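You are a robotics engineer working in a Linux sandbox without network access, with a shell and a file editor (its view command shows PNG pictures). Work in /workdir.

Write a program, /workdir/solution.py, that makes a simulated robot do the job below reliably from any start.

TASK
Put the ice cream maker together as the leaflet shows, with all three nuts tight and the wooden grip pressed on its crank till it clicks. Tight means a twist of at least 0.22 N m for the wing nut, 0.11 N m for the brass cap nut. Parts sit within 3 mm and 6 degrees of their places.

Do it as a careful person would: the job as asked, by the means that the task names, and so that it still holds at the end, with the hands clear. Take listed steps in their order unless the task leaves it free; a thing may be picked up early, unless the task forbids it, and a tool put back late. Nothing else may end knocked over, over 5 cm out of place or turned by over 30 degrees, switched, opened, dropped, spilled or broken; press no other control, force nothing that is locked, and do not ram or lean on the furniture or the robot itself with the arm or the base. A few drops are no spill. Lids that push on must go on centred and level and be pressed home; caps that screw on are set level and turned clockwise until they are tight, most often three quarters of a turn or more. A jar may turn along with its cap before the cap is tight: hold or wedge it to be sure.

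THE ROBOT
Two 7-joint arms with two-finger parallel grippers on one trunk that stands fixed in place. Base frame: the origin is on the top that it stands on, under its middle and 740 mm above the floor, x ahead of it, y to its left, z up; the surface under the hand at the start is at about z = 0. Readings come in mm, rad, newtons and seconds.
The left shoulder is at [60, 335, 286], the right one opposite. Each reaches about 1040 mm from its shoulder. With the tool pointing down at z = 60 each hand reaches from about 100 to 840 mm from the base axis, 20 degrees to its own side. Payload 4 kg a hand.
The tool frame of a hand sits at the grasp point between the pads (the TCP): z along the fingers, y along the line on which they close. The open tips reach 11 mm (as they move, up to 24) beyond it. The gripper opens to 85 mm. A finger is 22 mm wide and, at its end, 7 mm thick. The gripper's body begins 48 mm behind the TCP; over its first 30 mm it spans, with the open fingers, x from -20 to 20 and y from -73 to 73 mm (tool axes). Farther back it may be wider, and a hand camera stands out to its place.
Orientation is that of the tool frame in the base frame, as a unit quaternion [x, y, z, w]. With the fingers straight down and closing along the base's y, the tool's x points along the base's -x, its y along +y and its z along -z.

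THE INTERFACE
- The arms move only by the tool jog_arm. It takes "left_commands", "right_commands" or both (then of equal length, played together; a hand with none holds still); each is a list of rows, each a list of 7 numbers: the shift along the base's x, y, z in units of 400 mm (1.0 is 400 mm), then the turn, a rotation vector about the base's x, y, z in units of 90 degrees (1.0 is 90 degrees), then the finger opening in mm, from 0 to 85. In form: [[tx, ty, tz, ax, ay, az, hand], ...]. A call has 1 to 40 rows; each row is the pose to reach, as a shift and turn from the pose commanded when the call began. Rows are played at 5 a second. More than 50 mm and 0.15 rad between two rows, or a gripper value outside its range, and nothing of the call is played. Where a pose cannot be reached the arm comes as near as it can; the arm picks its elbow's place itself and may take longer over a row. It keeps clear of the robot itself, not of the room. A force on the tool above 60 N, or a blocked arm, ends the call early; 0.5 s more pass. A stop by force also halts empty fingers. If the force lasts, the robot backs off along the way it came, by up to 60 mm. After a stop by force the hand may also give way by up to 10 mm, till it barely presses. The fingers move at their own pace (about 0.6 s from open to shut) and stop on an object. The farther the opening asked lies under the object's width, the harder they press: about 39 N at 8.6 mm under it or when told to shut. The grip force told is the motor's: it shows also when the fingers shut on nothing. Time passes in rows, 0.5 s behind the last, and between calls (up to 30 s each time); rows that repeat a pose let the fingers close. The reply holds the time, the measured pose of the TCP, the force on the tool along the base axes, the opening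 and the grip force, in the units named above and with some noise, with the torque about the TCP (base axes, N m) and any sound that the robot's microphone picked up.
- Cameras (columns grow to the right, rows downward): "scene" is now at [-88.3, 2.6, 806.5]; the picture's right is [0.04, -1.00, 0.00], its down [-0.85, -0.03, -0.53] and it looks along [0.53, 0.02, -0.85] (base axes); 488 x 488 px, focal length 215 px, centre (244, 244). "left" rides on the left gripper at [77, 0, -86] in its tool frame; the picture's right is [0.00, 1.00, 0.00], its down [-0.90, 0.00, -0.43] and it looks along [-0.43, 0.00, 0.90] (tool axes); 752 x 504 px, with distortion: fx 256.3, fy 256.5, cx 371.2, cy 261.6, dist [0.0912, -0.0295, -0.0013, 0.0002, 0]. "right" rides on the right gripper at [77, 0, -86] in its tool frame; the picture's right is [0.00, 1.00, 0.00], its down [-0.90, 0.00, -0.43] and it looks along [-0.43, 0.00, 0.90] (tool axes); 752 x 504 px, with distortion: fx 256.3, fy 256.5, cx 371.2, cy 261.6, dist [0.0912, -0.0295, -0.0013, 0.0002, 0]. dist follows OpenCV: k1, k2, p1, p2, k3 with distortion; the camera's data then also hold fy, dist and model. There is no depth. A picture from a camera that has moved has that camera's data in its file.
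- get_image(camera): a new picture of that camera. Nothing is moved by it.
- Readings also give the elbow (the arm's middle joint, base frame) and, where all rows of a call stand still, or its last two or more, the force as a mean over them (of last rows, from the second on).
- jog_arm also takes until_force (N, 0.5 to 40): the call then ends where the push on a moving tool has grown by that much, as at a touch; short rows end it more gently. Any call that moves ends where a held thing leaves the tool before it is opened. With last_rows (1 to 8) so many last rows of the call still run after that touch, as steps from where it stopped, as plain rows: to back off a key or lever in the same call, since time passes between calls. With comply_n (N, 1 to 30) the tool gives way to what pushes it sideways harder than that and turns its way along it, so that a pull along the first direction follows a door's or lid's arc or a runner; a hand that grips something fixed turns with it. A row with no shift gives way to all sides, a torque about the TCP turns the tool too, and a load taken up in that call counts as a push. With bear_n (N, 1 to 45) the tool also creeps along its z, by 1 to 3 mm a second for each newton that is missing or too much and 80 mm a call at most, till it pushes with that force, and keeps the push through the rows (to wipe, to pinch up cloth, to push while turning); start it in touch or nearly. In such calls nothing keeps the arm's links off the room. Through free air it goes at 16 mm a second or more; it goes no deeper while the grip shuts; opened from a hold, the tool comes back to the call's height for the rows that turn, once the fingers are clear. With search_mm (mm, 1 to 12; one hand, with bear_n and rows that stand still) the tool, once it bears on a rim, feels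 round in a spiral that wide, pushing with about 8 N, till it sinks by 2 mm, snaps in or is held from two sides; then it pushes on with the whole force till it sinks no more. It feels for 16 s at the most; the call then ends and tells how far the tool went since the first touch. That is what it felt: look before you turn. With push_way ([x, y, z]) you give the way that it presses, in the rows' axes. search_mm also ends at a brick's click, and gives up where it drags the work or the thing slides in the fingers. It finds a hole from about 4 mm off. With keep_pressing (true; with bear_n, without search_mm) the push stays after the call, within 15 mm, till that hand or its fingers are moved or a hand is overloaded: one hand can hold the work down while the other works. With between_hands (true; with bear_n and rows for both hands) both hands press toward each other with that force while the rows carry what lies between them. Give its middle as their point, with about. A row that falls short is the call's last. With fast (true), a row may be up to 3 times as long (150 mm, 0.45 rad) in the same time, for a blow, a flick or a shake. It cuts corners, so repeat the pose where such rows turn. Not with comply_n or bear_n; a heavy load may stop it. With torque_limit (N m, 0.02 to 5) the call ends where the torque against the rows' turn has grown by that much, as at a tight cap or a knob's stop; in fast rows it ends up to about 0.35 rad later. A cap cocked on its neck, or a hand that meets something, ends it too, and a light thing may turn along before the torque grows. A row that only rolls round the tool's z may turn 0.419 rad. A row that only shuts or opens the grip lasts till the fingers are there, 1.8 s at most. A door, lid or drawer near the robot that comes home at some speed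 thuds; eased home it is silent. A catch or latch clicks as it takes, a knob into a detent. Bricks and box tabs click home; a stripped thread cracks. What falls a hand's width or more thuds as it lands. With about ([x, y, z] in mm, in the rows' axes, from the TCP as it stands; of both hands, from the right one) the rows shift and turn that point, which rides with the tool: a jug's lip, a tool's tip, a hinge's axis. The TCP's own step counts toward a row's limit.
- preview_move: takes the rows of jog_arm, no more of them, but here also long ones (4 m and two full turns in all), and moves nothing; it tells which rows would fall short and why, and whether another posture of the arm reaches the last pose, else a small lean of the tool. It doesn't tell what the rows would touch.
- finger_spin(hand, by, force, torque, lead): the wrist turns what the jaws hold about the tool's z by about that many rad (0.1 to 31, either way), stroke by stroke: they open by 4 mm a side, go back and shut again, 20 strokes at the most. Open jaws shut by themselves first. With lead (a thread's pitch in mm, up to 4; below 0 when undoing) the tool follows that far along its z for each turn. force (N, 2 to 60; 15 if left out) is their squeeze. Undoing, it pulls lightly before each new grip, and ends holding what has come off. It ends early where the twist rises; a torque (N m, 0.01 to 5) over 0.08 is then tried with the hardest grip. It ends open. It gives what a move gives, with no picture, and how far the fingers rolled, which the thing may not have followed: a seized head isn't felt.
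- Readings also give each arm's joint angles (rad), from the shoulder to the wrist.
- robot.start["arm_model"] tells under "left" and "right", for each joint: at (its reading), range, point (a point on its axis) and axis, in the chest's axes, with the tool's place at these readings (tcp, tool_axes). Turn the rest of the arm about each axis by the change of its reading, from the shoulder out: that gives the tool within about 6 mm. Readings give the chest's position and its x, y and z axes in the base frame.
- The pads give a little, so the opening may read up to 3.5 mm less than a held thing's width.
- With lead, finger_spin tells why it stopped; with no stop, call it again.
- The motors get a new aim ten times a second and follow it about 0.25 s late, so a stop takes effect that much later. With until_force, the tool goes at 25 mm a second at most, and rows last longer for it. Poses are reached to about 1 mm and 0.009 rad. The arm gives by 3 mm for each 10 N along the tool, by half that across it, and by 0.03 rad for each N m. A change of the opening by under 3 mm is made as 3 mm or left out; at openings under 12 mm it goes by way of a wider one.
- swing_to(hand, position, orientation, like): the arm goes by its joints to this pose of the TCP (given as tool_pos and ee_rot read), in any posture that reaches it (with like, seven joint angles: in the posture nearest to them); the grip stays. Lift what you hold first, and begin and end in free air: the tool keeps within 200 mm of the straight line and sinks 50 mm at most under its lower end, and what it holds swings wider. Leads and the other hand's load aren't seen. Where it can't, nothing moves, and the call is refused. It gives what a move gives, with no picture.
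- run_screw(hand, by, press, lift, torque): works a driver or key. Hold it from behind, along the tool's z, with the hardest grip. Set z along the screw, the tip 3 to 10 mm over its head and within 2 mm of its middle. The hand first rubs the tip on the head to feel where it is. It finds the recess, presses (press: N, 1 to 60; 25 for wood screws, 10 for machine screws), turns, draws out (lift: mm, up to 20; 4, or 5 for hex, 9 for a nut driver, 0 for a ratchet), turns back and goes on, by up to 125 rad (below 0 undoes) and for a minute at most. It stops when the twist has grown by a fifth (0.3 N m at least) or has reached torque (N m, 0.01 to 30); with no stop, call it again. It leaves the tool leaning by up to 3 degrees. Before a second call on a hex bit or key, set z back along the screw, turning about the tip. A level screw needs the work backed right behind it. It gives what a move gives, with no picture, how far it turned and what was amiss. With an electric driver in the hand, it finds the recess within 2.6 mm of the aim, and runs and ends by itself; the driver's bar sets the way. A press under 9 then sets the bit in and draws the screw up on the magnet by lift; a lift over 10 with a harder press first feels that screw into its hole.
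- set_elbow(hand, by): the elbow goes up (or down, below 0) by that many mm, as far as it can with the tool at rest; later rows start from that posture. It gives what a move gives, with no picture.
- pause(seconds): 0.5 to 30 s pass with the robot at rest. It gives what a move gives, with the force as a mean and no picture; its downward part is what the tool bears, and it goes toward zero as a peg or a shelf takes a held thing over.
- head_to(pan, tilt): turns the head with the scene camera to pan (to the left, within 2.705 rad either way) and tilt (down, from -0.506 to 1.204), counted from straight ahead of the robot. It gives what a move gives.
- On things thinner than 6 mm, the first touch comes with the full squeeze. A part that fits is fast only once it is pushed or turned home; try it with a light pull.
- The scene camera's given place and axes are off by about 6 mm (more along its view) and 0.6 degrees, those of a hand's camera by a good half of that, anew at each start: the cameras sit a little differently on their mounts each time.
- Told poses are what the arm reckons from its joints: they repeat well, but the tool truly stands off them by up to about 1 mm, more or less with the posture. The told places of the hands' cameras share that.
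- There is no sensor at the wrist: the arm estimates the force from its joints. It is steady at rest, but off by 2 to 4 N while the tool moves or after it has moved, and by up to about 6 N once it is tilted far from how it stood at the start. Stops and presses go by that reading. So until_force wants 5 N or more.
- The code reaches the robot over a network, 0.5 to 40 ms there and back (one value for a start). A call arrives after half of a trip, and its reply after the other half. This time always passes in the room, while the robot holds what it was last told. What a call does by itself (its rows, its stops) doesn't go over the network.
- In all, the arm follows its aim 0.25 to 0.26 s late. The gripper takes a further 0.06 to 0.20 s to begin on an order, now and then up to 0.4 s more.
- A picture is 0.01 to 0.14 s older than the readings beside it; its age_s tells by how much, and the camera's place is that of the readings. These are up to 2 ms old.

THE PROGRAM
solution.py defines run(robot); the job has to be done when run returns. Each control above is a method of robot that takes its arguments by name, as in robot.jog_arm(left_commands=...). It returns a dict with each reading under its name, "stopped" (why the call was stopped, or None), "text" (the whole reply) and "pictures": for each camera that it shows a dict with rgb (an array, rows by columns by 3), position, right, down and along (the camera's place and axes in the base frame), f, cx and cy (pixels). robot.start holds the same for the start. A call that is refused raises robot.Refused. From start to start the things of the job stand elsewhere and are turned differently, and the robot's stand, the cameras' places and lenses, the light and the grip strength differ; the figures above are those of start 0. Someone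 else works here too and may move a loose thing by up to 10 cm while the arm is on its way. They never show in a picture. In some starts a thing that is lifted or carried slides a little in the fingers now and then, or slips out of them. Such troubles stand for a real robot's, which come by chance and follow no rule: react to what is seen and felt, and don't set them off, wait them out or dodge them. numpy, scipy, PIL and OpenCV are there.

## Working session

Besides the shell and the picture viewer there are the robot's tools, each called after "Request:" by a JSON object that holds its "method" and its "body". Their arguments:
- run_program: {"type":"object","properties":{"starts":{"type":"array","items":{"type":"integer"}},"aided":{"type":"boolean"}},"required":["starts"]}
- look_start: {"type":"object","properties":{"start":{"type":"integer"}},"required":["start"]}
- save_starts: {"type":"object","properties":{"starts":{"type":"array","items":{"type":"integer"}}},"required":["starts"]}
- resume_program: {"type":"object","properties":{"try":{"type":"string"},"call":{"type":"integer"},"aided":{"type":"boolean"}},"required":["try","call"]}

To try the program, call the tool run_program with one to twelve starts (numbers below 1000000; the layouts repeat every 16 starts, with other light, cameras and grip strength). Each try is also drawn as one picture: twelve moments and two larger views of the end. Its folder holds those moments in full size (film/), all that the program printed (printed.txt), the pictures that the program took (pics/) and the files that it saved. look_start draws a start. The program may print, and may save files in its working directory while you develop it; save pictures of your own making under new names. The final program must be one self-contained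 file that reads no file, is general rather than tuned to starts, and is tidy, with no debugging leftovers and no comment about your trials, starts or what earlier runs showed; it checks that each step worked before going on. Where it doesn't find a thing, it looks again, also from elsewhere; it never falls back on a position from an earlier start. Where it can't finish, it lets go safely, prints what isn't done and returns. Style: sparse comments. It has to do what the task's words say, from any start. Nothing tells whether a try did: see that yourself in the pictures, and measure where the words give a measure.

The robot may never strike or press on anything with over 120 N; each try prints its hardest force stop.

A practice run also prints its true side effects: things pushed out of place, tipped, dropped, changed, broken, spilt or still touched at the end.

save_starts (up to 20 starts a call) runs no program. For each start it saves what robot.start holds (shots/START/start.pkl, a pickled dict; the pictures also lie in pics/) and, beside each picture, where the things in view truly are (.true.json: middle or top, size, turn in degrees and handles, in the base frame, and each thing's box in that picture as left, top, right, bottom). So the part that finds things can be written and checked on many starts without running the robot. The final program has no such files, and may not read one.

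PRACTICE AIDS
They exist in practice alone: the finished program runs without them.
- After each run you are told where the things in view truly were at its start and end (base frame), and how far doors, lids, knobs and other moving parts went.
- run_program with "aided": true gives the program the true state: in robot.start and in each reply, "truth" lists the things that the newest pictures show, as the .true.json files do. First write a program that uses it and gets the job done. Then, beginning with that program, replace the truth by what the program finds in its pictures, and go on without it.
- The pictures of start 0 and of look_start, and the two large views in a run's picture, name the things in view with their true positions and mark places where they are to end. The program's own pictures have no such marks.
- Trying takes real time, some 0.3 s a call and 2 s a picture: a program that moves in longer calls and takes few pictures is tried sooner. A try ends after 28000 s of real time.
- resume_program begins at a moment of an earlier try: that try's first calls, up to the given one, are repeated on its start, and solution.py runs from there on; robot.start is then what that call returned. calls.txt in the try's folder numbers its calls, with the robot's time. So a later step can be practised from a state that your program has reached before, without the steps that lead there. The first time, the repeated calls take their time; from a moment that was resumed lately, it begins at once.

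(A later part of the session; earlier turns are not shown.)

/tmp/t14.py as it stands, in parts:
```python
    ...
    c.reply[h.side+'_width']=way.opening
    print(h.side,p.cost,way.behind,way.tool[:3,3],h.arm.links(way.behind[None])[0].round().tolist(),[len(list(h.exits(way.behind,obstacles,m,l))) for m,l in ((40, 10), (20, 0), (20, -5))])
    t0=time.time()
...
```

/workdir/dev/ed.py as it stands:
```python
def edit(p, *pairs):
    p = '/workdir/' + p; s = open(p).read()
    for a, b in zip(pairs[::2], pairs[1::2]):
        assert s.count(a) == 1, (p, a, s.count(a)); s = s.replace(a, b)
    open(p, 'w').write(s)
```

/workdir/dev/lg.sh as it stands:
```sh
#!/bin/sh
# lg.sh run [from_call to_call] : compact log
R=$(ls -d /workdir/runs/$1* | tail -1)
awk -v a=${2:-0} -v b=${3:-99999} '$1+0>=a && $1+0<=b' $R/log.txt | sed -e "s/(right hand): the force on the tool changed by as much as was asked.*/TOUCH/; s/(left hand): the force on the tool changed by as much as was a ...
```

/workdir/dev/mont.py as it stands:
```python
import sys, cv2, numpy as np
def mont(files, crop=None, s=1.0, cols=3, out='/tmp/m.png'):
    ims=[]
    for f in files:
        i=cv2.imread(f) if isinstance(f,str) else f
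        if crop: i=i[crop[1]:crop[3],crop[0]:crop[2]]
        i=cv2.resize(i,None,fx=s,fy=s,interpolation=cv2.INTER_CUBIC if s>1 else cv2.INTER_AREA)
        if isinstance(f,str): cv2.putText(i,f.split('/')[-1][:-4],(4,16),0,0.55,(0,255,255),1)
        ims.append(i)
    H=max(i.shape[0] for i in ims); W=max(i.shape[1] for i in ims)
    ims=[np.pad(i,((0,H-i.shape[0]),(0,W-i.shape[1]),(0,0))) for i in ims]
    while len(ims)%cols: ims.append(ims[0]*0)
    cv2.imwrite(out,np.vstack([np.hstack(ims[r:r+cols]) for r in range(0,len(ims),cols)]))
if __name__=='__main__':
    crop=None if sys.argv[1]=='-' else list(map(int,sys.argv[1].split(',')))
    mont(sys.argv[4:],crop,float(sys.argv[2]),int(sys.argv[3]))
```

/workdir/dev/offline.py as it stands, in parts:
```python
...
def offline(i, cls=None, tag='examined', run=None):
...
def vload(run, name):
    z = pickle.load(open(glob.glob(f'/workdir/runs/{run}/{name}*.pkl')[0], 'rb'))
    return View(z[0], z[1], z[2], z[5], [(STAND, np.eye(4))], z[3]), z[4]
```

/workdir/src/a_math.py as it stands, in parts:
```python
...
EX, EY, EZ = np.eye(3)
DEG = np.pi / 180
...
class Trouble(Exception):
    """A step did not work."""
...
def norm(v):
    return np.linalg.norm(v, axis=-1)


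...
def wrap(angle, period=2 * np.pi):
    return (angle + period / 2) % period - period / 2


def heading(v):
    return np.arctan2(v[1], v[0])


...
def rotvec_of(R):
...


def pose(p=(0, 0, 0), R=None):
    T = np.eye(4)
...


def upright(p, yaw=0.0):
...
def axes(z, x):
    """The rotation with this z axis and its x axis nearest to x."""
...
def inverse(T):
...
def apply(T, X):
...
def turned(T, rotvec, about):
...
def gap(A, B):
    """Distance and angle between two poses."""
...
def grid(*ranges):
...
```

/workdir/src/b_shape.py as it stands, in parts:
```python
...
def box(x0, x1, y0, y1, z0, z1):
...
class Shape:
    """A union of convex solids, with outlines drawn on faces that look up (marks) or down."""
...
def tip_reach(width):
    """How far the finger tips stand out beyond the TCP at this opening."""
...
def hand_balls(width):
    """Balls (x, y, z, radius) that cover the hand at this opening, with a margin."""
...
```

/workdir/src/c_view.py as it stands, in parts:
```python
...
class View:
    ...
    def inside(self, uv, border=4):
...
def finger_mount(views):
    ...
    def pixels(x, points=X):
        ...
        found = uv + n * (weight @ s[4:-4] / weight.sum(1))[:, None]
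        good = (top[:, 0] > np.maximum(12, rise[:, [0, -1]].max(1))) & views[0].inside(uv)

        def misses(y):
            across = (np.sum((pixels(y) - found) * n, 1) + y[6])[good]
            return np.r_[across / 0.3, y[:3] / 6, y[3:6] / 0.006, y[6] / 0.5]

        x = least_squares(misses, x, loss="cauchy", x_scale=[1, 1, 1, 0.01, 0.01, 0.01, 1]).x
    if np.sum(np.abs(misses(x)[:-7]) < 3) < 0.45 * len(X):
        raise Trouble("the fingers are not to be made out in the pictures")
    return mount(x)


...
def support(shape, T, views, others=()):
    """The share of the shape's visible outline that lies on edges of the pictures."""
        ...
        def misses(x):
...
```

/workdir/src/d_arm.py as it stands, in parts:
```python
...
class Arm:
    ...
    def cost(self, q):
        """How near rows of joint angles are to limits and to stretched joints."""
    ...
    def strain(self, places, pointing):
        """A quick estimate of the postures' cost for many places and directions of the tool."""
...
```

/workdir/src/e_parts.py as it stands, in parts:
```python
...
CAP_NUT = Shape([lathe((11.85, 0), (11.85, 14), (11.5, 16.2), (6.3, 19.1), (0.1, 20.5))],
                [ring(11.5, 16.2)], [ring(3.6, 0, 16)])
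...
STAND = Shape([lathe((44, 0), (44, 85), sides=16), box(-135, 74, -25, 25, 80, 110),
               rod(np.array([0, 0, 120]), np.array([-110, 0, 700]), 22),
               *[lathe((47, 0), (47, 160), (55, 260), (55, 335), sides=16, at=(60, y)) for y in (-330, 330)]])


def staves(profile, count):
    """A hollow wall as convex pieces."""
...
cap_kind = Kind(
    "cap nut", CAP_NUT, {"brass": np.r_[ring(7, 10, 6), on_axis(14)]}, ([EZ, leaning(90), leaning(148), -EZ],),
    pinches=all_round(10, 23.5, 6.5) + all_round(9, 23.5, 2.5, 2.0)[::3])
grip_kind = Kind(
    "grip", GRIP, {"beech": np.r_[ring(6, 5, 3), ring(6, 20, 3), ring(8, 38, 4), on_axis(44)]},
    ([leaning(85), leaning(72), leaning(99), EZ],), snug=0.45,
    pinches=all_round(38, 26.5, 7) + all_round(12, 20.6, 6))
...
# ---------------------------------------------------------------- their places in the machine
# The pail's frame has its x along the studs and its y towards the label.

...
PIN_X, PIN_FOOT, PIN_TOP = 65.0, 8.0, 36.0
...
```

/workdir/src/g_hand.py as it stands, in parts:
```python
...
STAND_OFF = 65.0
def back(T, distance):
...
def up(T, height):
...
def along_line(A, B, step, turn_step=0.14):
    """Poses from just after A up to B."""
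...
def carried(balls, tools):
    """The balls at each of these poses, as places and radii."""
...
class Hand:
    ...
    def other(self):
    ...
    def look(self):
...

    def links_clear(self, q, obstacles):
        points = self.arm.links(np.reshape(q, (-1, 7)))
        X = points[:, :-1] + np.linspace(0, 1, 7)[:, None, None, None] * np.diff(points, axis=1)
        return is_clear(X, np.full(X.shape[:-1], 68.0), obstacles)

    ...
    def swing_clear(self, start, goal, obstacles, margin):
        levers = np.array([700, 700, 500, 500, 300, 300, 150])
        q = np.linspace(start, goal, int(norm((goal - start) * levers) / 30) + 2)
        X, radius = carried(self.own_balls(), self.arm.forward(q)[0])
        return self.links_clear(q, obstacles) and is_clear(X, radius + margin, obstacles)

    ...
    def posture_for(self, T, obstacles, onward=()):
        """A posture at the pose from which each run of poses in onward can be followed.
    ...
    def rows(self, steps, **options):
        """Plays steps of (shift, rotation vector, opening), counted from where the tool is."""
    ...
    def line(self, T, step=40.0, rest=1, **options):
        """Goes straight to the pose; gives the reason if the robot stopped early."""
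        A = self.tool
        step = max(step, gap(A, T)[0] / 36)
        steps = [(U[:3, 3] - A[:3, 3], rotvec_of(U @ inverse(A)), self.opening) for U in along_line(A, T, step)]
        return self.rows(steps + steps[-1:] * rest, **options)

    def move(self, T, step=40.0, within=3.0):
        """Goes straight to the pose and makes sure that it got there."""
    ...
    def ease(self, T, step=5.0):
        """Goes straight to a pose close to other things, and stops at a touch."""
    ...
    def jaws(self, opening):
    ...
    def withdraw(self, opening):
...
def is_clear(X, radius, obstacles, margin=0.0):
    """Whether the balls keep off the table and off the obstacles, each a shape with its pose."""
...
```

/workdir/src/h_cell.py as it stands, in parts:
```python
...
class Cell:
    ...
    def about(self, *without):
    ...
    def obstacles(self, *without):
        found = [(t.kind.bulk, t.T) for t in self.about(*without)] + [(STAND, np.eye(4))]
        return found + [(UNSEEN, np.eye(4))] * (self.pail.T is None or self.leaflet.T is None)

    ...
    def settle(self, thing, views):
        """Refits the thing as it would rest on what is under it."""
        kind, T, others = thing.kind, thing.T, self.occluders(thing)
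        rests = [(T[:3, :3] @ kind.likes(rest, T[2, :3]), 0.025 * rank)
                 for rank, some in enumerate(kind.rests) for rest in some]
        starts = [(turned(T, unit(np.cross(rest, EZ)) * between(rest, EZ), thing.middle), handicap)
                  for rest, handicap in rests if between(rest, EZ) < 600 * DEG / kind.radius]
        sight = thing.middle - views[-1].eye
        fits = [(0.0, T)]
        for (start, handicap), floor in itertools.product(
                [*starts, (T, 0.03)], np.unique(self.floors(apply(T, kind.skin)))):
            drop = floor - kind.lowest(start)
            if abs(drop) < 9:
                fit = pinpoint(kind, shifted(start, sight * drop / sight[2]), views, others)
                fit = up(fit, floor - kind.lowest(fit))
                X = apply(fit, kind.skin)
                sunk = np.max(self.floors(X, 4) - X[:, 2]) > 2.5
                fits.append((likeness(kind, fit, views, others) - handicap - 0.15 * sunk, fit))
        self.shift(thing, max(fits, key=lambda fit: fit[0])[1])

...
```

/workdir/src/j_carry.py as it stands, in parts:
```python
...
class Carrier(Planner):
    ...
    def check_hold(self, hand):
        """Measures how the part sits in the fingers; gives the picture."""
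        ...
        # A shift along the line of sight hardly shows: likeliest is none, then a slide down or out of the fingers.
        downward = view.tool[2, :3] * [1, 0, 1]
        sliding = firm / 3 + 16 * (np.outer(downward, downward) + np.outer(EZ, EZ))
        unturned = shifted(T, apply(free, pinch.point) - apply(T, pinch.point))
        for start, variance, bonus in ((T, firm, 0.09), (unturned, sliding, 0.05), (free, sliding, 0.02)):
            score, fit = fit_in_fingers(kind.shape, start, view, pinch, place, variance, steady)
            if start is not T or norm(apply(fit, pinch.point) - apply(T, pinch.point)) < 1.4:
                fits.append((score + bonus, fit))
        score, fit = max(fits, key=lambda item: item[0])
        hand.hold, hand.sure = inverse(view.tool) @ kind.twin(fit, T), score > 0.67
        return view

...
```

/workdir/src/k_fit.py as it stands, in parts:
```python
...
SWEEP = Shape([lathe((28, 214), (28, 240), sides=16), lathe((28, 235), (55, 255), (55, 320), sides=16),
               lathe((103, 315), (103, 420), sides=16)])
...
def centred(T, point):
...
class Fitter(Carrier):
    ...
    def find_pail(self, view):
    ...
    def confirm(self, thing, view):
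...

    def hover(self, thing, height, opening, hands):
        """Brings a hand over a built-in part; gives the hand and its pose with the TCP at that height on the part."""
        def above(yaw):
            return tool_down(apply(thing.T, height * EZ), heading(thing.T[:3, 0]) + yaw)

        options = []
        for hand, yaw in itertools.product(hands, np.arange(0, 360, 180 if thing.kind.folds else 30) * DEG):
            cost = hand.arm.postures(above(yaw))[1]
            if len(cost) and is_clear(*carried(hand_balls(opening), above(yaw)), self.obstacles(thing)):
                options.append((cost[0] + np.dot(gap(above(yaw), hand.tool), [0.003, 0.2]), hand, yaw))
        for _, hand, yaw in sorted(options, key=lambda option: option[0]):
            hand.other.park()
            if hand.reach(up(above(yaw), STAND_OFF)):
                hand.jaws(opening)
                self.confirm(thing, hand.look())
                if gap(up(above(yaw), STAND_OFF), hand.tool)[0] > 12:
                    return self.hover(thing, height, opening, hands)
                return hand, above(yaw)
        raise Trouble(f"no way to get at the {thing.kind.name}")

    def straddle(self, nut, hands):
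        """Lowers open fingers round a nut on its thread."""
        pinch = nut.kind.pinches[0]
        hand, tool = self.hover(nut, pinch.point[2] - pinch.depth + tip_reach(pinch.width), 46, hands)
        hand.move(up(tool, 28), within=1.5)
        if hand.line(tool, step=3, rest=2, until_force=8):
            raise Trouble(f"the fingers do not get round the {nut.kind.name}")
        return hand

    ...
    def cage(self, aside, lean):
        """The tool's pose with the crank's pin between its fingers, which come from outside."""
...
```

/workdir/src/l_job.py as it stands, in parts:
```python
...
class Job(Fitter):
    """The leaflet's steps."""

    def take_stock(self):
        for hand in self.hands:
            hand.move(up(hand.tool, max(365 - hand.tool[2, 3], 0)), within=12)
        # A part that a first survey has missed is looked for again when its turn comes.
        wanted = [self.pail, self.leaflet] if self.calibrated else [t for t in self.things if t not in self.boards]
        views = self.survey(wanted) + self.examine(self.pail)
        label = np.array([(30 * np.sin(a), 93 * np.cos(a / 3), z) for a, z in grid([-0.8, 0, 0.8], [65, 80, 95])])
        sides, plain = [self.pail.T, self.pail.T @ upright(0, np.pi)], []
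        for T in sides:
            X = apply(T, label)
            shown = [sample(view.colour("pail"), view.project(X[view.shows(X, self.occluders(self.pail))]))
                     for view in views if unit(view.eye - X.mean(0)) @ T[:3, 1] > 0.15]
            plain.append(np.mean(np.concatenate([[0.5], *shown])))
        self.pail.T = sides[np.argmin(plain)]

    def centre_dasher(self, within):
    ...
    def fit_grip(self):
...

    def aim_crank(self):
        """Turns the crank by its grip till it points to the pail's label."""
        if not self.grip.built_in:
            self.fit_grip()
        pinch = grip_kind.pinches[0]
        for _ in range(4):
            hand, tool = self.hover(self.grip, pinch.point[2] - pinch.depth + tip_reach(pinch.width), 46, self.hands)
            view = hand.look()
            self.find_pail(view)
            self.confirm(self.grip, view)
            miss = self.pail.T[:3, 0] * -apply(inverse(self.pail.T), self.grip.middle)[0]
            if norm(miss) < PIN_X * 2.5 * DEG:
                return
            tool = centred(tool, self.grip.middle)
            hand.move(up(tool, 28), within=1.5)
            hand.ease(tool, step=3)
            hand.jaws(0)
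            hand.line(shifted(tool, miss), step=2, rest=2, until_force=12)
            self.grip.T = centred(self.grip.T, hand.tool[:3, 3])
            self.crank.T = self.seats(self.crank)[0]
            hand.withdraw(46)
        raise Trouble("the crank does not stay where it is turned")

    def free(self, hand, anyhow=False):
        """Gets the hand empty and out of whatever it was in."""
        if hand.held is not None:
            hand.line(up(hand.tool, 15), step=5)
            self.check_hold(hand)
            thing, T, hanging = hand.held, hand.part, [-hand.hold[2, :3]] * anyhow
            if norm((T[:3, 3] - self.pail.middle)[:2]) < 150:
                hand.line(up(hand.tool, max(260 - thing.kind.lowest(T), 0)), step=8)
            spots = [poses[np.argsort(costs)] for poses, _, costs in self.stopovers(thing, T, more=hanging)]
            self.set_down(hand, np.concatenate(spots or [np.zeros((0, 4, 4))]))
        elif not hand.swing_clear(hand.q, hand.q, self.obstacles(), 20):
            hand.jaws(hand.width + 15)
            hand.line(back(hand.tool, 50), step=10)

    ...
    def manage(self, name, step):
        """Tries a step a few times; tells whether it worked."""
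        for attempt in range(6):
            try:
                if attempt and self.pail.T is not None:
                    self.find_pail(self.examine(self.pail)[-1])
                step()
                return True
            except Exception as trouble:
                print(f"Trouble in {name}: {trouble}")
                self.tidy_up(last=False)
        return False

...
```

```bash
cd /workdir && python3 - <<'E'
exec(open('dev/ed.py').read())
edit('src/e_parts.py', '''for y in (-330, 330)]])
''', '''for y in (-330, 330)]])
# The head, and a wall that keeps each arm from reaching round behind the column.
KEEP_OUT = Shape([box(-170, -30, -70, 70, 680, 860), box(-600, -135, -5, 5, 80, 860)])
''')
edit('src/h_cell.py', "for t in self.about(*without)] + [(STAND, np.eye(4))]", "for t in self.about(*without)] + [(STAND, np.eye(4)), (KEEP_OUT, np.eye(4))]")
edit('src/g_hand.py', "def links_clear(self, q, obstacles):", "def links_clear(self, q, obstacles, margin=40):",
 "np.full(X.shape[:-1], 68.0)", "np.full(X.shape[:-1], 48 + margin / 2)",
 "return self.links_clear(q, obstacles) and is_clear(X, radius + margin, obstacles)", "return self.links_clear(q, obstacles, margin) and is_clear(X, radius + margin, obstacles)",
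 "((40, 10), (20, 0), (20, -5))", "((40, 10), (20, 0), (20, -5), (10, -5))")
edit('src/c_view.py', "np.abs(misses(x)[:-7]) < 3) < 0.45 * len(X):", "np.abs(misses(x)[:-7]) < 3) < 0.6 * views[0].inside(pixels(x)).sum():")
E
cat > /tmp/t13.py <<'E'
exec(open('/workdir/dev/offline.py').read())
np.set_printoptions(precision=2,suppress=True,linewidth=200)
for i,run in ((20,'060_start196'),(28,'056_start108'),(19,'060_start211'),(26,'060_start202'),(25,'060_start201')):
  c=offline(i,Job,'s7','/workdir/runs/'+run); print(run)
  c.cap.T=up(c.pail.T,222); c.cap.built_in=True
  for b in range(-180,180,45) if i in (20,28) else (0,):
    c.crank.T=c.pail.T@upright([0,0,204],(90+b)*DEG); obstacles = c.obstacles(c.crank); out=[]
    for hand, angles in itertools.product(c.hands, grid(np.arange(-60, 61, 15) * DEG, np.array([55, 65, 75]) * DEG)):
        T = c.cage(*angles)
        s1,s2 = hand.arm.strain(T[None, :3, 3], T[None, :3, 2])[0], hand.other.arm.strain(c.cap.T[None, :3, 3], -EZ[None])[0]
        balls = carried(hand_balls(30), [T, back(T, 40)]); cl=np.isfinite(s1+s2) and is_clear(*balls, [*obstacles, (SWEEP, c.pail.T)], 3)
        found = hand.posture_for(T, obstacles, ([back(T, STAND_OFF)],)) if cl else None
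        if found: out.append((s1+s2+ angles[0] ** 2 + 2 * hand.outward * T[1, 2],hand.side,angles/DEG,hand.arm.cost(np.array(found)).max(),found[0]))
    out.sort(key=lambda o:o[0]); print('  ',b,'abs %.0f'%(heading(c.crank.T[:3,0])/DEG),len(out),' | '.join('%.1f %s %s qc %.1f %s'%o for o in out[:2]))
E
python3 /tmp/t13.py; python3 /tmp/t14.py | tail -n +2 | head -8
```

```text
060_start196
   -180 abs -46 13 -1.6 right [-15.  75.] qc 0.3 [-0.23  0.73  0.    1.97 -0.8   1.61 -0.32] | -1.4 right [-15.  65.] qc 0.1 [-0.19  0.59  0.    1.99 -0.77  1.52 -0.42]
   -135 abs -1 11 -0.7 right [-45.  65.] qc 0.4 [ 0.03  0.7   0.    1.73 -0.74  1.64 -0.5 ] | -0.6 left [45. 75.] qc 0.3 [ 0.41  0.9   0.    1.5  -1.1   1.63 -0.67]
   -90 abs 44 5 -1.2 left [15. 55.] qc 0.1 [ 0.38  0.53  0.    1.88 -1.04  1.22 -0.78] | -1.0 left [ 0. 55.] qc 0.1 [ 0.42  0.64  0.    1.65 -0.88  1.42 -0.78]
   -45 abs 89 8 -1.1 left [-30.  75.] qc 0.1 [ 0.26  0.7   0.    2.08 -1.21  1.42 -0.35] | -1.0 left [-30.  65.] qc 0.1 [ 0.3   0.56  0.    2.07 -1.15  1.3  -0.51]
   0 abs 134 4 0.9 left [15. 55.] qc 0.9 [ 1.23  0.35 -0.74  2.37  1.51  1.17  0.59] | 1.2 right [ 0. 55.] qc 0.5 [1.62 0.6  0.   1.72 0.57 1.62 0.5 ]
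   45 abs 179 4 1.3 right [ 0. 55.] qc 0.8 [ 1.48  0.36 -0.72  2.34  0.92  1.45  0.3 ] | 1.4 right [ 0. 75.] qc 1.2 [2.52 0.66 0.43 2.38 0.85 1.19 0.29]
   90 abs -136 0 
   135 abs -91 7 -1.2 right [30. 75.] qc 0.2 [-0.3   0.69  0.    2.11 -0.73  1.56 -0.23] | -1.0 right [30. 65.] qc 0.1 [-0.27  0.54  0.    2.13 -0.71  1.48 -0.34]
056_start108
   -180 abs -51 12 -1.7 right [-15.  75.] qc 0.4 [-0.16  0.81  0.    1.75 -0.94  1.65 -0.48] | -1.6 right [-15.  65.] qc 0.1 [-0.13  0.69  0.    1.76 -0.88  1.55 -0.57]
   -135 abs -6 5 -0.6 right [-45.  65.] qc 0.2 [-0.14  0.87 -0.34  1.42 -0.66  1.59 -0.81] | -0.3 right [-45.  75.] qc 0.5 [-0.15  0.97 -0.32  1.39 -0.74  1.68 -0.75]
   -90 abs 39 2 -1.3 left [15. 55.] qc 0.1 [ 0.27  0.71  0.    1.5  -0.89  1.45 -0.86] | -0.9 left [ 0. 55.] qc 0.6 [ 0.33  0.84  0.    1.23 -0.77  1.68 -0.85]
   -45 abs 84 12 -1.6 left [-15.  65.] qc 0.1 [ 0.14  0.62  0.    1.94 -1.15  1.32 -0.59] | -1.4 left [-15.  55.] qc 0.1 [ 0.21  0.51  0.    1.92 -1.04  1.21 -0.76]
   0 abs 129 9 -0.1 left [-45.  65.] qc 0.6 [ 0.19  0.46  0.    2.33 -1.5   1.13 -0.39] | -0.0 left [-45.  75.] qc 0.8 [ 0.12  0.63  0.    2.36 -1.56  1.31 -0.15]
   45 abs 174 6 0.3 left [15. 55.] qc 0.2 [ 1.32  0.6  -0.45  1.82  1.14  1.47  0.67] | 1.0 left [30. 65.] qc 0.3 [1.63 0.77 0.   1.58 0.93 1.57 0.68]
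   90 abs -141 1 0.7 left [-15.  55.] qc 0.3 [1.55 0.76 0.   1.4  0.85 1.52 0.87]
   135 abs -96 9 -1.5 right [15. 75.] qc 0.1 [-0.32  0.68  0.    2.14 -1.04  1.47 -0.28] | -1.5 right [30. 75.] qc 0.2 [-0.21  0.75  0.    1.91 -0.89  1.61 -0.38]
060_start211
   0 abs 45 14 -1.4 left [15. 75.] qc 0.1 [ 0.34  0.77  0.    1.86 -1.28  1.43 -0.51] | -1.3 left [15. 65.] qc 0.1 [ 0.39  0.66  0.    1.85 -1.19  1.31 -0.66]
060_start202
   0 abs 44 13 -1.4 left [15. 75.] qc 0.1 [ 0.39  0.83  0.    1.69 -1.3   1.45 -0.62] | -1.3 left [30. 75.] qc 0.2 [ 0.38  0.73  0.    1.98 -1.55  1.29 -0.45]
060_start201
   0 abs 45 11 -1.6 left [15. 75.] qc 0.3 [ 0.08  0.88  0.    1.57 -1.06  1.64 -0.62] | -1.6 left [30. 75.] qc 0.1 [ 0.02  0.77  0.    1.86 -1.24  1.46 -0.5 ]
left 8.680644263506764 [ 2.3   0.59 -0.51  2.41  0.97  0.97  2.84] [ 7.74 95.42 40.95] [[-9.0, 235.0, 461.0], [-89.0, 153.0, 637.0], [-183.0, 210.0, 342.0], [-122.0, 173.0, 246.0]] [4, 5, 5]
  route 3
  held [ 0.  0. 50.] [4, 4, 4]
  route 0.9800457984862474 [ 1.46  0.56 -0.38  1.36  1.08  1.85  1.  ] 3
  route 1.0785281021442272 [ 0.48  0.77 -0.37  0.98 -0.68  1.93 -1.18] 3
left 9.880644263506767 [ 2.3   0.59 -0.51  2.41  0.97  0.97  2.84] [ 7.74 95.42 40.95] [[-9.0, 235.0, 461.0], [-89.0, 153.0, 637.0], [-183.0, 210.0, 342.0], [-122.0, 173.0, 246.0]] [4, 5, 5]
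  route 3
  held [ 0.  0. 50.] [4, 4, 4]
```

```bash
cd /workdir && X='jog_arm|finger_spin|study pail|locate frame|find_pail|free ->' W=165 sh dev/lg.sh 060_start201 | awk '/===== 7/{p=1} p' | head -90; for s in 202 208 211; do echo $s; grep -c . runs/060_start$s/log.txt; grep -E "False|REFUSED|TROUBLE|BLOCKED|SWING" runs/060_start$s/log.txt | cut -c1-150; done
```

```text
543 1283s ===== 7 putting the crank on
549 1294s study crank -> [1] [685. -71.5 8. ] yaw -158.9 like 0.74 
552 1301s study crank -> [2] [684.6 -71.5 8.1] z[-0. -0.001 1. ] yaw -158.6 like 0.74 0.31 
552 1301s plan crank -> [5] right cost 1.1 lean 0/-0 pinch [0. 0. 7.] w22 at [ 0. 0. 19.6] final 
559 1313s close_in crank -> True low 0.0 
564 1320s check_hold TROUBLE the crank slipped out of the fingers
564 1320s pick TROUBLE the crank slipped out of the fingers
564 1320s !!!!! TROUBLE the crank slipped out of the fingers
589 1404s SWING [0.757, -0.023, -0.305, 1.805, 0.129, 1.468, -2.239] [1.08, -0.03, 0.0, 1.82, 0.14, 1.47, -2.26] [220. 120. 335.]
597 1431s survey -> [7] (6.5s)
600 1444s study crank -> [1] [690.9 -75.7 8. ] yaw -156.6 like 0.81 
603 1454s study crank -> [2] [690.4 -75.6 8. ] z[0.002 0.001 1. ] yaw -156.5 like 0.81 0.44 
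603 1454s plan crank -> [5] right cost 1.2 lean 0/-0 pinch [0. 0. 7.] w22 at [ 0. 0. 19.6] final 
610 1462s close_in crank -> True low 0.0 
615 1469s check_hold TROUBLE the crank slipped out of the fingers
615 1469s pick TROUBLE the crank slipped out of the fingers
615 1469s !!!!! TROUBLE the crank slipped out of the fingers
648 1560s survey -> [7] (6.5s)
651 1573s study crank -> [1] [689.8 -63.5 8. ] yaw -115.1 like 0.70 
654 1582s study crank -> [2] [689.6 -63.4 8. ] yaw -115.6 like 0.72 0.12 
654 1582s plan crank -> [5] right cost 2.2 lean 0/0 pinch [0. 0. 7.] w22 at [ 0. 0. 19.6] final 
661 1590s close_in crank -> True low 0.1 
666 1597s check_hold -> . crank pinch at [-0.3 0.1 18.5] axis [ 0.029 0.007 -1. ] w 22.1 sup 0.93 
666 1597s pick crank -> True 
671 1608s check_hold -> . crank pinch at [-0.2 0.1 18.5] axis [ 0.024 0.005 -1. ] w 22.1 sup 0.91 
671 1608s pin_top -> . [382.1 -28.4 226.5] from [1. 0.8 0. ] eye [-25.2 -24.8 181.8] 
677 1620s feed -> [382.1 -28.4 204. ] yaw 45.1 held at [381.7 -28.8 219.4] z[0. 0.006 1. ] yaw 45.5 
680 1625s feed -> [382.1 -28.4 204. ] yaw 45.1 held at [382. -28.4 204.1] z[0. 0.006 1. ] yaw 45.0 
685 1629s locate crank -> True [381.6 -29.6 204. ] yaw 45.3 sup 0.83 like 0.73 
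685 1629s STATE s7 call 685
685 1629s ===== 8 tightening the cap nut
691 1638s study cap nut -> [1] [558.9 55.5 0. ] yaw 0.1 like 0.80 (1.5s)
696 1646s study cap nut -> [2] [558.8 55.7 0. ] yaw 0.1 like 0.80 0.77 (2.6s)
696 1646s plan cap nut -> [5] left cost 0.0 lean 0/0 pinch [ 0. 0. 10.] w24 at [ 0. 0. 18.] final 
707 1678s close_in cap nut -> True low 0.1 
712 1684s check_hold -> . cap nut pinch at [10.3 -0.5 5.5] axis [ 0.551 -0.004 -0.835] w 23.5 sup 0.83 
712 1684s pick cap nut -> True 
712 1684s !!!!! TROUBLE no way to bring the cap nut there
715 1687s check_hold -> . cap nut pinch at [10.3 -0.5 5.5] axis [ 0.551 -0.004 -0.835] w 23.5 sup 0.82 
720 1702s check_hold -> . cap nut pinch at [10.3 -0.6 5.5] axis [ 0.551 -0.005 -0.835] w 23.5 sup 0.81 
738 1743s study cap nut -> [1] [674.2 -60.1 19.9] z[-0.797 0.604 0. ] yaw -127.2 like 0.71 
741 1752s study cap nut -> [2] [674.8 -60.7 19.9] z[-0.797 0.603 0. ] yaw -127.1 like 0.67 0.86 (2.8s)
741 1752s plan cap nut -> [5] right cost 7.4 lean 30/-0 pinch [0. 0. 9.] w24 at [-3.5 0. 22. ] [ 665. -135. 8.] yaw 180.0 
751 1780s close_in cap nut -> True low 0.0 
756 1787s check_hold -> . cap nut pinch at [-2.9 0. 22.1] axis [ 0.867 -0.002 -0.498] w 23.5 sup 0.90 
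756 1787s pick cap nut -> True 
762 1797s check_hold -> . cap nut pinch at [-2.9 0. 22.1] axis [ 0.867 -0.003 -0.498] w 23.5 sup 0.87 
773 1814s study cap nut -> [1] [ 665.4 -135.6 8. ] yaw -179.7 like 0.66 (1.5s)
778 1827s study cap nut -> [2] [ 665.1 -135.3 8. ] z[ 0. -0.001 1. ] yaw -179.7 like 0.68 0.69 (2.3s)
778 1827s plan cap nut -> [5] right cost 0.2 lean 0/-0 pinch [ 0. 0. 10.] w24 at [ 0. 0. 18.] final 
787 1844s close_in cap nut -> True low 0.0 
792 1851s check_hold -> . cap nut pinch at [ 0.3 0. 18.2] axis [ 0. 0.003 -1. ] w 24.0 sup 0.86 
792 1851s pick cap nut -> True 
798 1859s check_hold -> . cap nut pinch at [ 0.4 0. 18.2] axis [ 0.008 0.006 -1. ] w 23.5 sup 0.88 
798 1859s pin_top -> . [381.1 -28.8 226.5] from [ 0.5 -0.2 0. ] eye [ -2.1 0. 141.1] 
804 1869s feed -> [381.1 -28.8 222. ] yaw -104.9 held at [381.5 -28.3 222.2] z[-0.002 -0. 1. ] yaw -104.5 
808 1872s locate cap nut -> True [381.4 -28.2 222. ] yaw -104.5 sup 0.87 like 0.64 
808 1872s bracing -> [3] left [15. 75.] 
812 1876s locate cap nut -> True [381.5 -28. 222. ] yaw -104.5 sup 0.90 like 0.66 
819 1894s locate crank -> True [383. -31.7 204. ] z[0.047 0.052 0.998] yaw 47.7 sup 0.76 like 0.61 
819 1894s locate_crank -> True 
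831 2103s screw cap nut -> None 
836 2139s screw cap nut -> None 
842 2146s locate cap nut -> True [381.5 -28.1 216. ] yaw 104.5 sup 0.89 like 0.72 
842 2146s STATE s8 call 842
842 2146s ===== 9 pressing the grip on
850 2171s study grip -> [1] [819.3 -36.3 9.5] z[-0.813 -0.493 0.309] yaw -59.1 like 0.73 
853 2187s study grip -> [2] [819. -36.6 9.5] z[-0.816 -0.488 0.31 ] yaw -59.4 like 0.71 0.83 (1.9s)
853 2187s plan grip -> [5] right cost 4.9 lean 27/-0 pinch [ 0. 0. 38.] w26 at [-0. 0. 17.3] [665. -75. 8.] yaw 165.0 
859 2224s study grip -> [3] [818.9 -36.8 9.5] z[-0.822 -0.478 0.31 ] yaw -59.7 like 0.70 0.79 0.51 (2.4s)
862 2228s close_in grip -> True low -0.0 
868 2237s check_hold -> . grip pinch at [-0.3 0.1 16.8] axis [ 0.694 -0.002 -0.72 ] w 25.9 sup 0.85 
868 2237s pick grip -> True (3.2s)
872 2253s check_hold -> . grip pinch at [-0.1 0.1 16.8] axis [ 0.681 -0.005 -0.732] w 25.9 sup 0.87 
883 2270s study grip -> [1] [665.1 -76.1 8. ] yaw 165.0 like 0.42 
886 2280s study grip -> [2] [664.7 -76. 8. ] z[ 0.002 -0. 1. ] yaw 165.0 like 0.41 0.52 (1.8s)
886 2280s plan grip -> [5] right cost 0.2 lean 0/-0 pinch [ 0. 0. 38.] w26 at [ 0. 0. 17.3] final 
895 2292s close_in grip -> True low 0.0 
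900 2299s check_hold TROUBLE the grip slipped out of the fingers
900 2299s pick TROUBLE the grip slipped out of the fingers
900 2299s !!!!! TROUBLE the grip slipped out of the fingers
933 2412s survey -> [7] (8.0s)
936 2426s study grip -> [1] [663.7 -76.7 8. ] yaw 2.2 like 0.61 
939 2436s study grip -> [2] [663.4 -76.6 8. ] z[ 0.001 -0. 1. ] yaw 2.2 like 0.61 0.58 (1.7s)
939 2436s plan grip -> [5] right cost 0.2 lean 0/0 pinch [ 0. 0. 38.] w26 at [ 0. 0. 17.3] final 
948 2448s close_in grip -> True low 0.0 
953 2454s check_hold -> . grip pinch at [-1. 0.1 18. ] axis [-0.011 -0.015 -1. ] w 25.9 sup 0.84 
953 2454s pick grip -> True 
959 2464s check_hold -> . grip pinch at [-1.1 0.1 18. ] axis [-0.007 -0.016 -1. ] w 25.9 sup 0.80 
959 2464s locate crank -> True [380.9 -28.4 204. ] z[0.052 0.046 0.998] yaw 41.3 sup 0.88 like 0.78 
202
307
100  301s REFUSED swing_to it found no way there; nothing moved
106  316s locate can -> False [ 312.3 -172.6   16.1] z[-0.    -0.002  1.   ] yaw 135.0 sup 0.00 like 0.00 
727 1908s pick grip -> False  (2.6s)
749 1957s REFUSED swing_to it found no way there; nothing moved
208
298
 28   76s SWING [0.209, -0.01, 0.302, 2.005, -0.546, 1.248, -1.271] [-0.1, -0.0, -0.0, 2.0, -0.55, 1.25, -1.27] [ 345. -202.  308.]
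 98  244s REFUSED swing_to it found no way there; nothing moved
266  555s REFUSED swing_to it found no way there; nothing moved
211
292
 96  250s REFUSED swing_to it found no way there; nothing moved
103  262s locate can -> False [ 276.6 -136.9   16. ] z[-0.002 -0.001  1.   ] yaw -0.2 sup 0.00 like 0.00 
260  540s REFUSED swing_to it found no way there; nothing moved
```

```bash
cd /workdir && awk '$1+0>=696 && $1+0<=730' runs/060_start201/log.txt | cut -c1-190; cd runs/060_start201;  python3 ../../dev/mont.py - 0.46 5 v696_cap*.jpg v712_hold*.jpg v715_hold*.jpg v720_hold*.jpg v738_cap*.jpg v792_hold*.jpg v552_crank*.jpg v654_crank*.jpg v883_grip*.jpg v886_grip*.jpg
```

```text
696 1646s study cap nut -> [2] [558.8  55.7   0. ] z[ 0. -0.  1.] yaw 0.1 like 0.80 0.77 (2.6s)
696 1646s plan cap nut -> [5] left cost 0.0 lean 0/0 pinch [ 0.  0. 10.] w24 at [ 0.  0. 18.] final 
707 1678s close_in cap nut -> True low 0.1 
708 1681s      jog_arm l {'until_force': 8} [558.2, 57.2, 28.0] F [0.7, -1.6, 0.2] Mz 0.11 w 44.4   
712 1684s check_hold -> . cap nut pinch at [10.3 -0.5  5.5] axis [ 0.551 -0.004 -0.835] w 23.5 sup 0.83 
712 1684s pick cap nut -> True  
712 1684s !!!!! TROUBLE no way to bring the cap nut there
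715 1687s check_hold -> . cap nut pinch at [10.3 -0.5  5.5] axis [ 0.551 -0.004 -0.835] w 23.5 sup 0.82 
720 1702s check_hold -> . cap nut pinch at [10.3 -0.6  5.5] axis [ 0.551 -0.005 -0.835] w 23.5 sup 0.81 
722 1705s      jog_arm l {'until_force': 8} [666.0, -46.2, 55.9] F [-0.6, -1.0, 1.6] Mz 0.3 w 23.5   
723 1708s      jog_arm l {'until_force': 6} [666.0, -45.4, 46.0] F [0.8, -1.9, 1.9] Mz 0.28 w 23.5   
725 1711s free -> None  
725 1711s free -> None  
```

View /tmp/m.png

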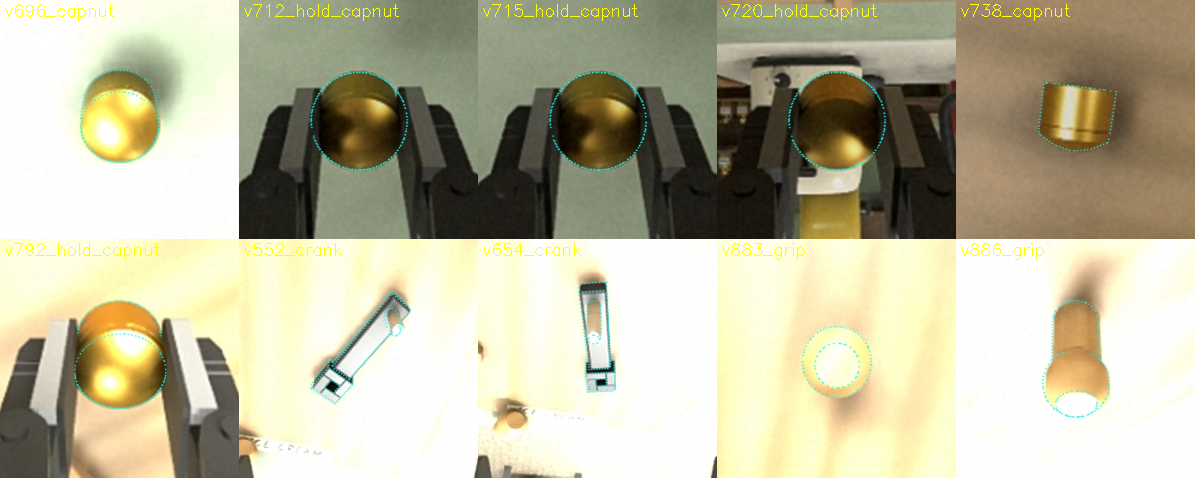

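```bash
cd /workdir && python3 - <<'E'
exec(open('dev/ed.py').read())
edit('src/j_carry.py', '''        score, fit = max(fits, key=lambda item: item[0])
        hand.hold,''', '''        slides = np.array([apply(inverse(view.tool) @ fit, pinch.point) for _, fit in fits]) - place
        doubts = 0.003 * norm(slides) + 0.012 * np.maximum(-slides[:, 2] - 2, 0)
        score, fit = fits[np.argmax([score for score, _ in fits] - doubts)]
        hand.hold,''')
edit('src/h_cell.py', "[*starts, (T, 0.03)]", "[*starts, (T, 0.03 if kind.radius > 18 else 0.1)]")
edit('src/g_hand.py', '''        A = self.tool
        step = max(step, gap(A, T)[0] / 36)
        steps = [(U[:3, 3] - A[:3, 3], rotvec_of(U @ inverse(A)), self.opening) for U in along_line(A, T, step)]
        return self.rows(steps + steps[-1:] * rest, **options)
''', '''        return self.trace(along_line(self.tool, T, max(step, gap(self.tool, T)[0] / 36)), rest, **options)

    def trace(self, poses, rest=1, **options):
        A = self.tool
        steps = [(U[:3, 3] - A[:3, 3], rotvec_of(U @ inverse(A)), self.opening) for U in poses]
        return self.rows(steps + steps[-1:] * rest, **options)
''')
edit('src/k_fit.py', "def hover(self, thing, height, opening, hands):", "def hover(self, thing, height, opening, hands, any_yaw=True):",
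 "np.arange(0, 360, 180 if thing.kind.folds else 30) * DEG", "np.arange(0, 360, 30 if any_yaw else 180) * DEG",
 "return self.hover(thing, height, opening, hands)", "return self.hover(thing, height, opening, hands, any_yaw)",
 '''        hand, tool = self.hover(nut, pinch.point[2] - pinch.depth + tip_reach(pinch.width), 46, hands)
        hand.move''', '''        hand, tool = self.hover(nut, pinch.point[2] - pinch.depth + tip_reach(pinch.width), 46, hands, not nut.kind.folds)
        hand.move''')
s=open('src/l_job.py').read()
a=s.index('    def aim_crank'); b=s.index('    def free(')
s=s[:a]+'''    def aim_crank(self):
        """Pushes the crank round by its grip, with loose fingers, till it points to the pail's label."""
        if not self.grip.built_in:
            self.fit_grip()
        pinch = grip_kind.pinches[0]
        height = pinch.point[2] - pinch.depth + tip_reach(pinch.width)
        for _ in range(8):
            self.grip.T = upright(self.grip.T[:3, 3], heading(self.grip.middle - self.pail.middle))
            hand, tool = self.hover(self.grip, height, 46, self.hands, any_yaw=False)
            view = hand.look()
            self.find_pail(view)
            self.confirm(self.grip, view)
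            miss = wrap(heading(self.label_side * self.pail.T[:3, 1]) - heading(self.grip.middle - self.pail.middle))
            if abs(miss) < 2.5 * DEG:
                return
            tool = centred(tool, self.grip.middle)
            hand.move(up(tool, 28), within=1.5)
            hand.ease(tool, step=3)
            hand.jaws(pinch.width + 3)
            slack = np.sign(miss) * 1.5 / PIN_X
            arc = np.linspace(0, np.clip(miss, -1.1, 1.1) + slack, 3 + int(10 * abs(miss)))[1:]
            hand.trace([turned(tool, angle * EZ, self.pail.middle) for angle in arc], rest=2, until_force=10)
            done = rotvec_of(hand.tool @ inverse(tool))[2] - slack
            for part in (self.crank, self.grip):
                part.T = turned(part.T, done * EZ, self.pail.middle)
            hand.withdraw(46)
        raise Trouble("the crank does not stay where it is turned")

'''+s[b:]
open('src/l_job.py','w').write(s)
edit('src/l_job.py', '''        self.pail.T = sides[np.argmin(plain)]
''', '''        # The crank has to be held from outside, so it goes on facing away from the robot, and to the label afterwards.
        self.pail.T = max(sides, key=lambda T: T[0, 1])
        self.label_side = np.sign(sides[np.argmin(plain)][:3, 1] @ self.pail.T[:3, 1])
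''', '''    """The leaflet's steps."""
''', '''    """The leaflet's steps."""

    label_side = 1
''', "for attempt in range(6):\n            try:\n                if attempt and", "for attempt in range(9):\n            try:\n                if attempt and")
edit('src/e_parts.py', "its y towards the label.", "its y towards the crank.")
E
grep -n "def wrap" -A4 src/a_math.py; grep -n "def tip_reach" -A8 src/*.py
cat > /tmp/t15.py <<'E'
exec(open('/workdir/dev/offline.py').read())
np.set_printoptions(precision=2,suppress=True,linewidth=200)
c=offline(25,Job,'s7','/workdir/runs/060_start201'); h=c.hands[0]
v,Ts=vload('060_start201','v712_hold'); h.look=lambda:v; c.reply['left_width']=23.5
h.held=c.cap; h.pinch=cap_kind.pinches[6]; print(h.pinch)
h.hold=pose([0,0,28],axes(-EZ,EX))
c.check_hold(h); print(apply(h.hold,h.pinch.point),h.hold[:3,2],h.sure,support(CAP_NUT,v.tool@h.hold,[v]))
E
python3 /tmp/t15.py
```

```text
36:def wrap(angle, period=2 * np.pi):
37-    return (angle + period / 2) % period - period / 2
38-
39-
40-def heading(v):
src/b_shape.py:109:def tip_reach(width):
src/b_shape.py-110-    """How far the finger tips stand out beyond the TCP at this opening."""
src/b_shape.py-111-    return np.sqrt(57.15 ** 2 - (width / 2 - 4.9) ** 2) - 32.2
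src/b_shape.py-112-
src/b_shape.py-113-
src/b_shape.py-114-@functools.cache
src/b_shape.py-115-def gripper_shape(width):
src/b_shape.py-116-    y, z = width / 2, tip_reach(width)
src/b_shape.py-117-    half = [box(-11, 11, y, y + 7.5, z - 38, z),
Pinch(point=array([ 0.,  0., 10.]), way=array([0.  , 1.01, 0.  ]), width=23.5, depth=6.5, cost=0.0)
[ 0.26  0.01 17.99] [ 0. -0. -1.] True 0.7703660255019877
```

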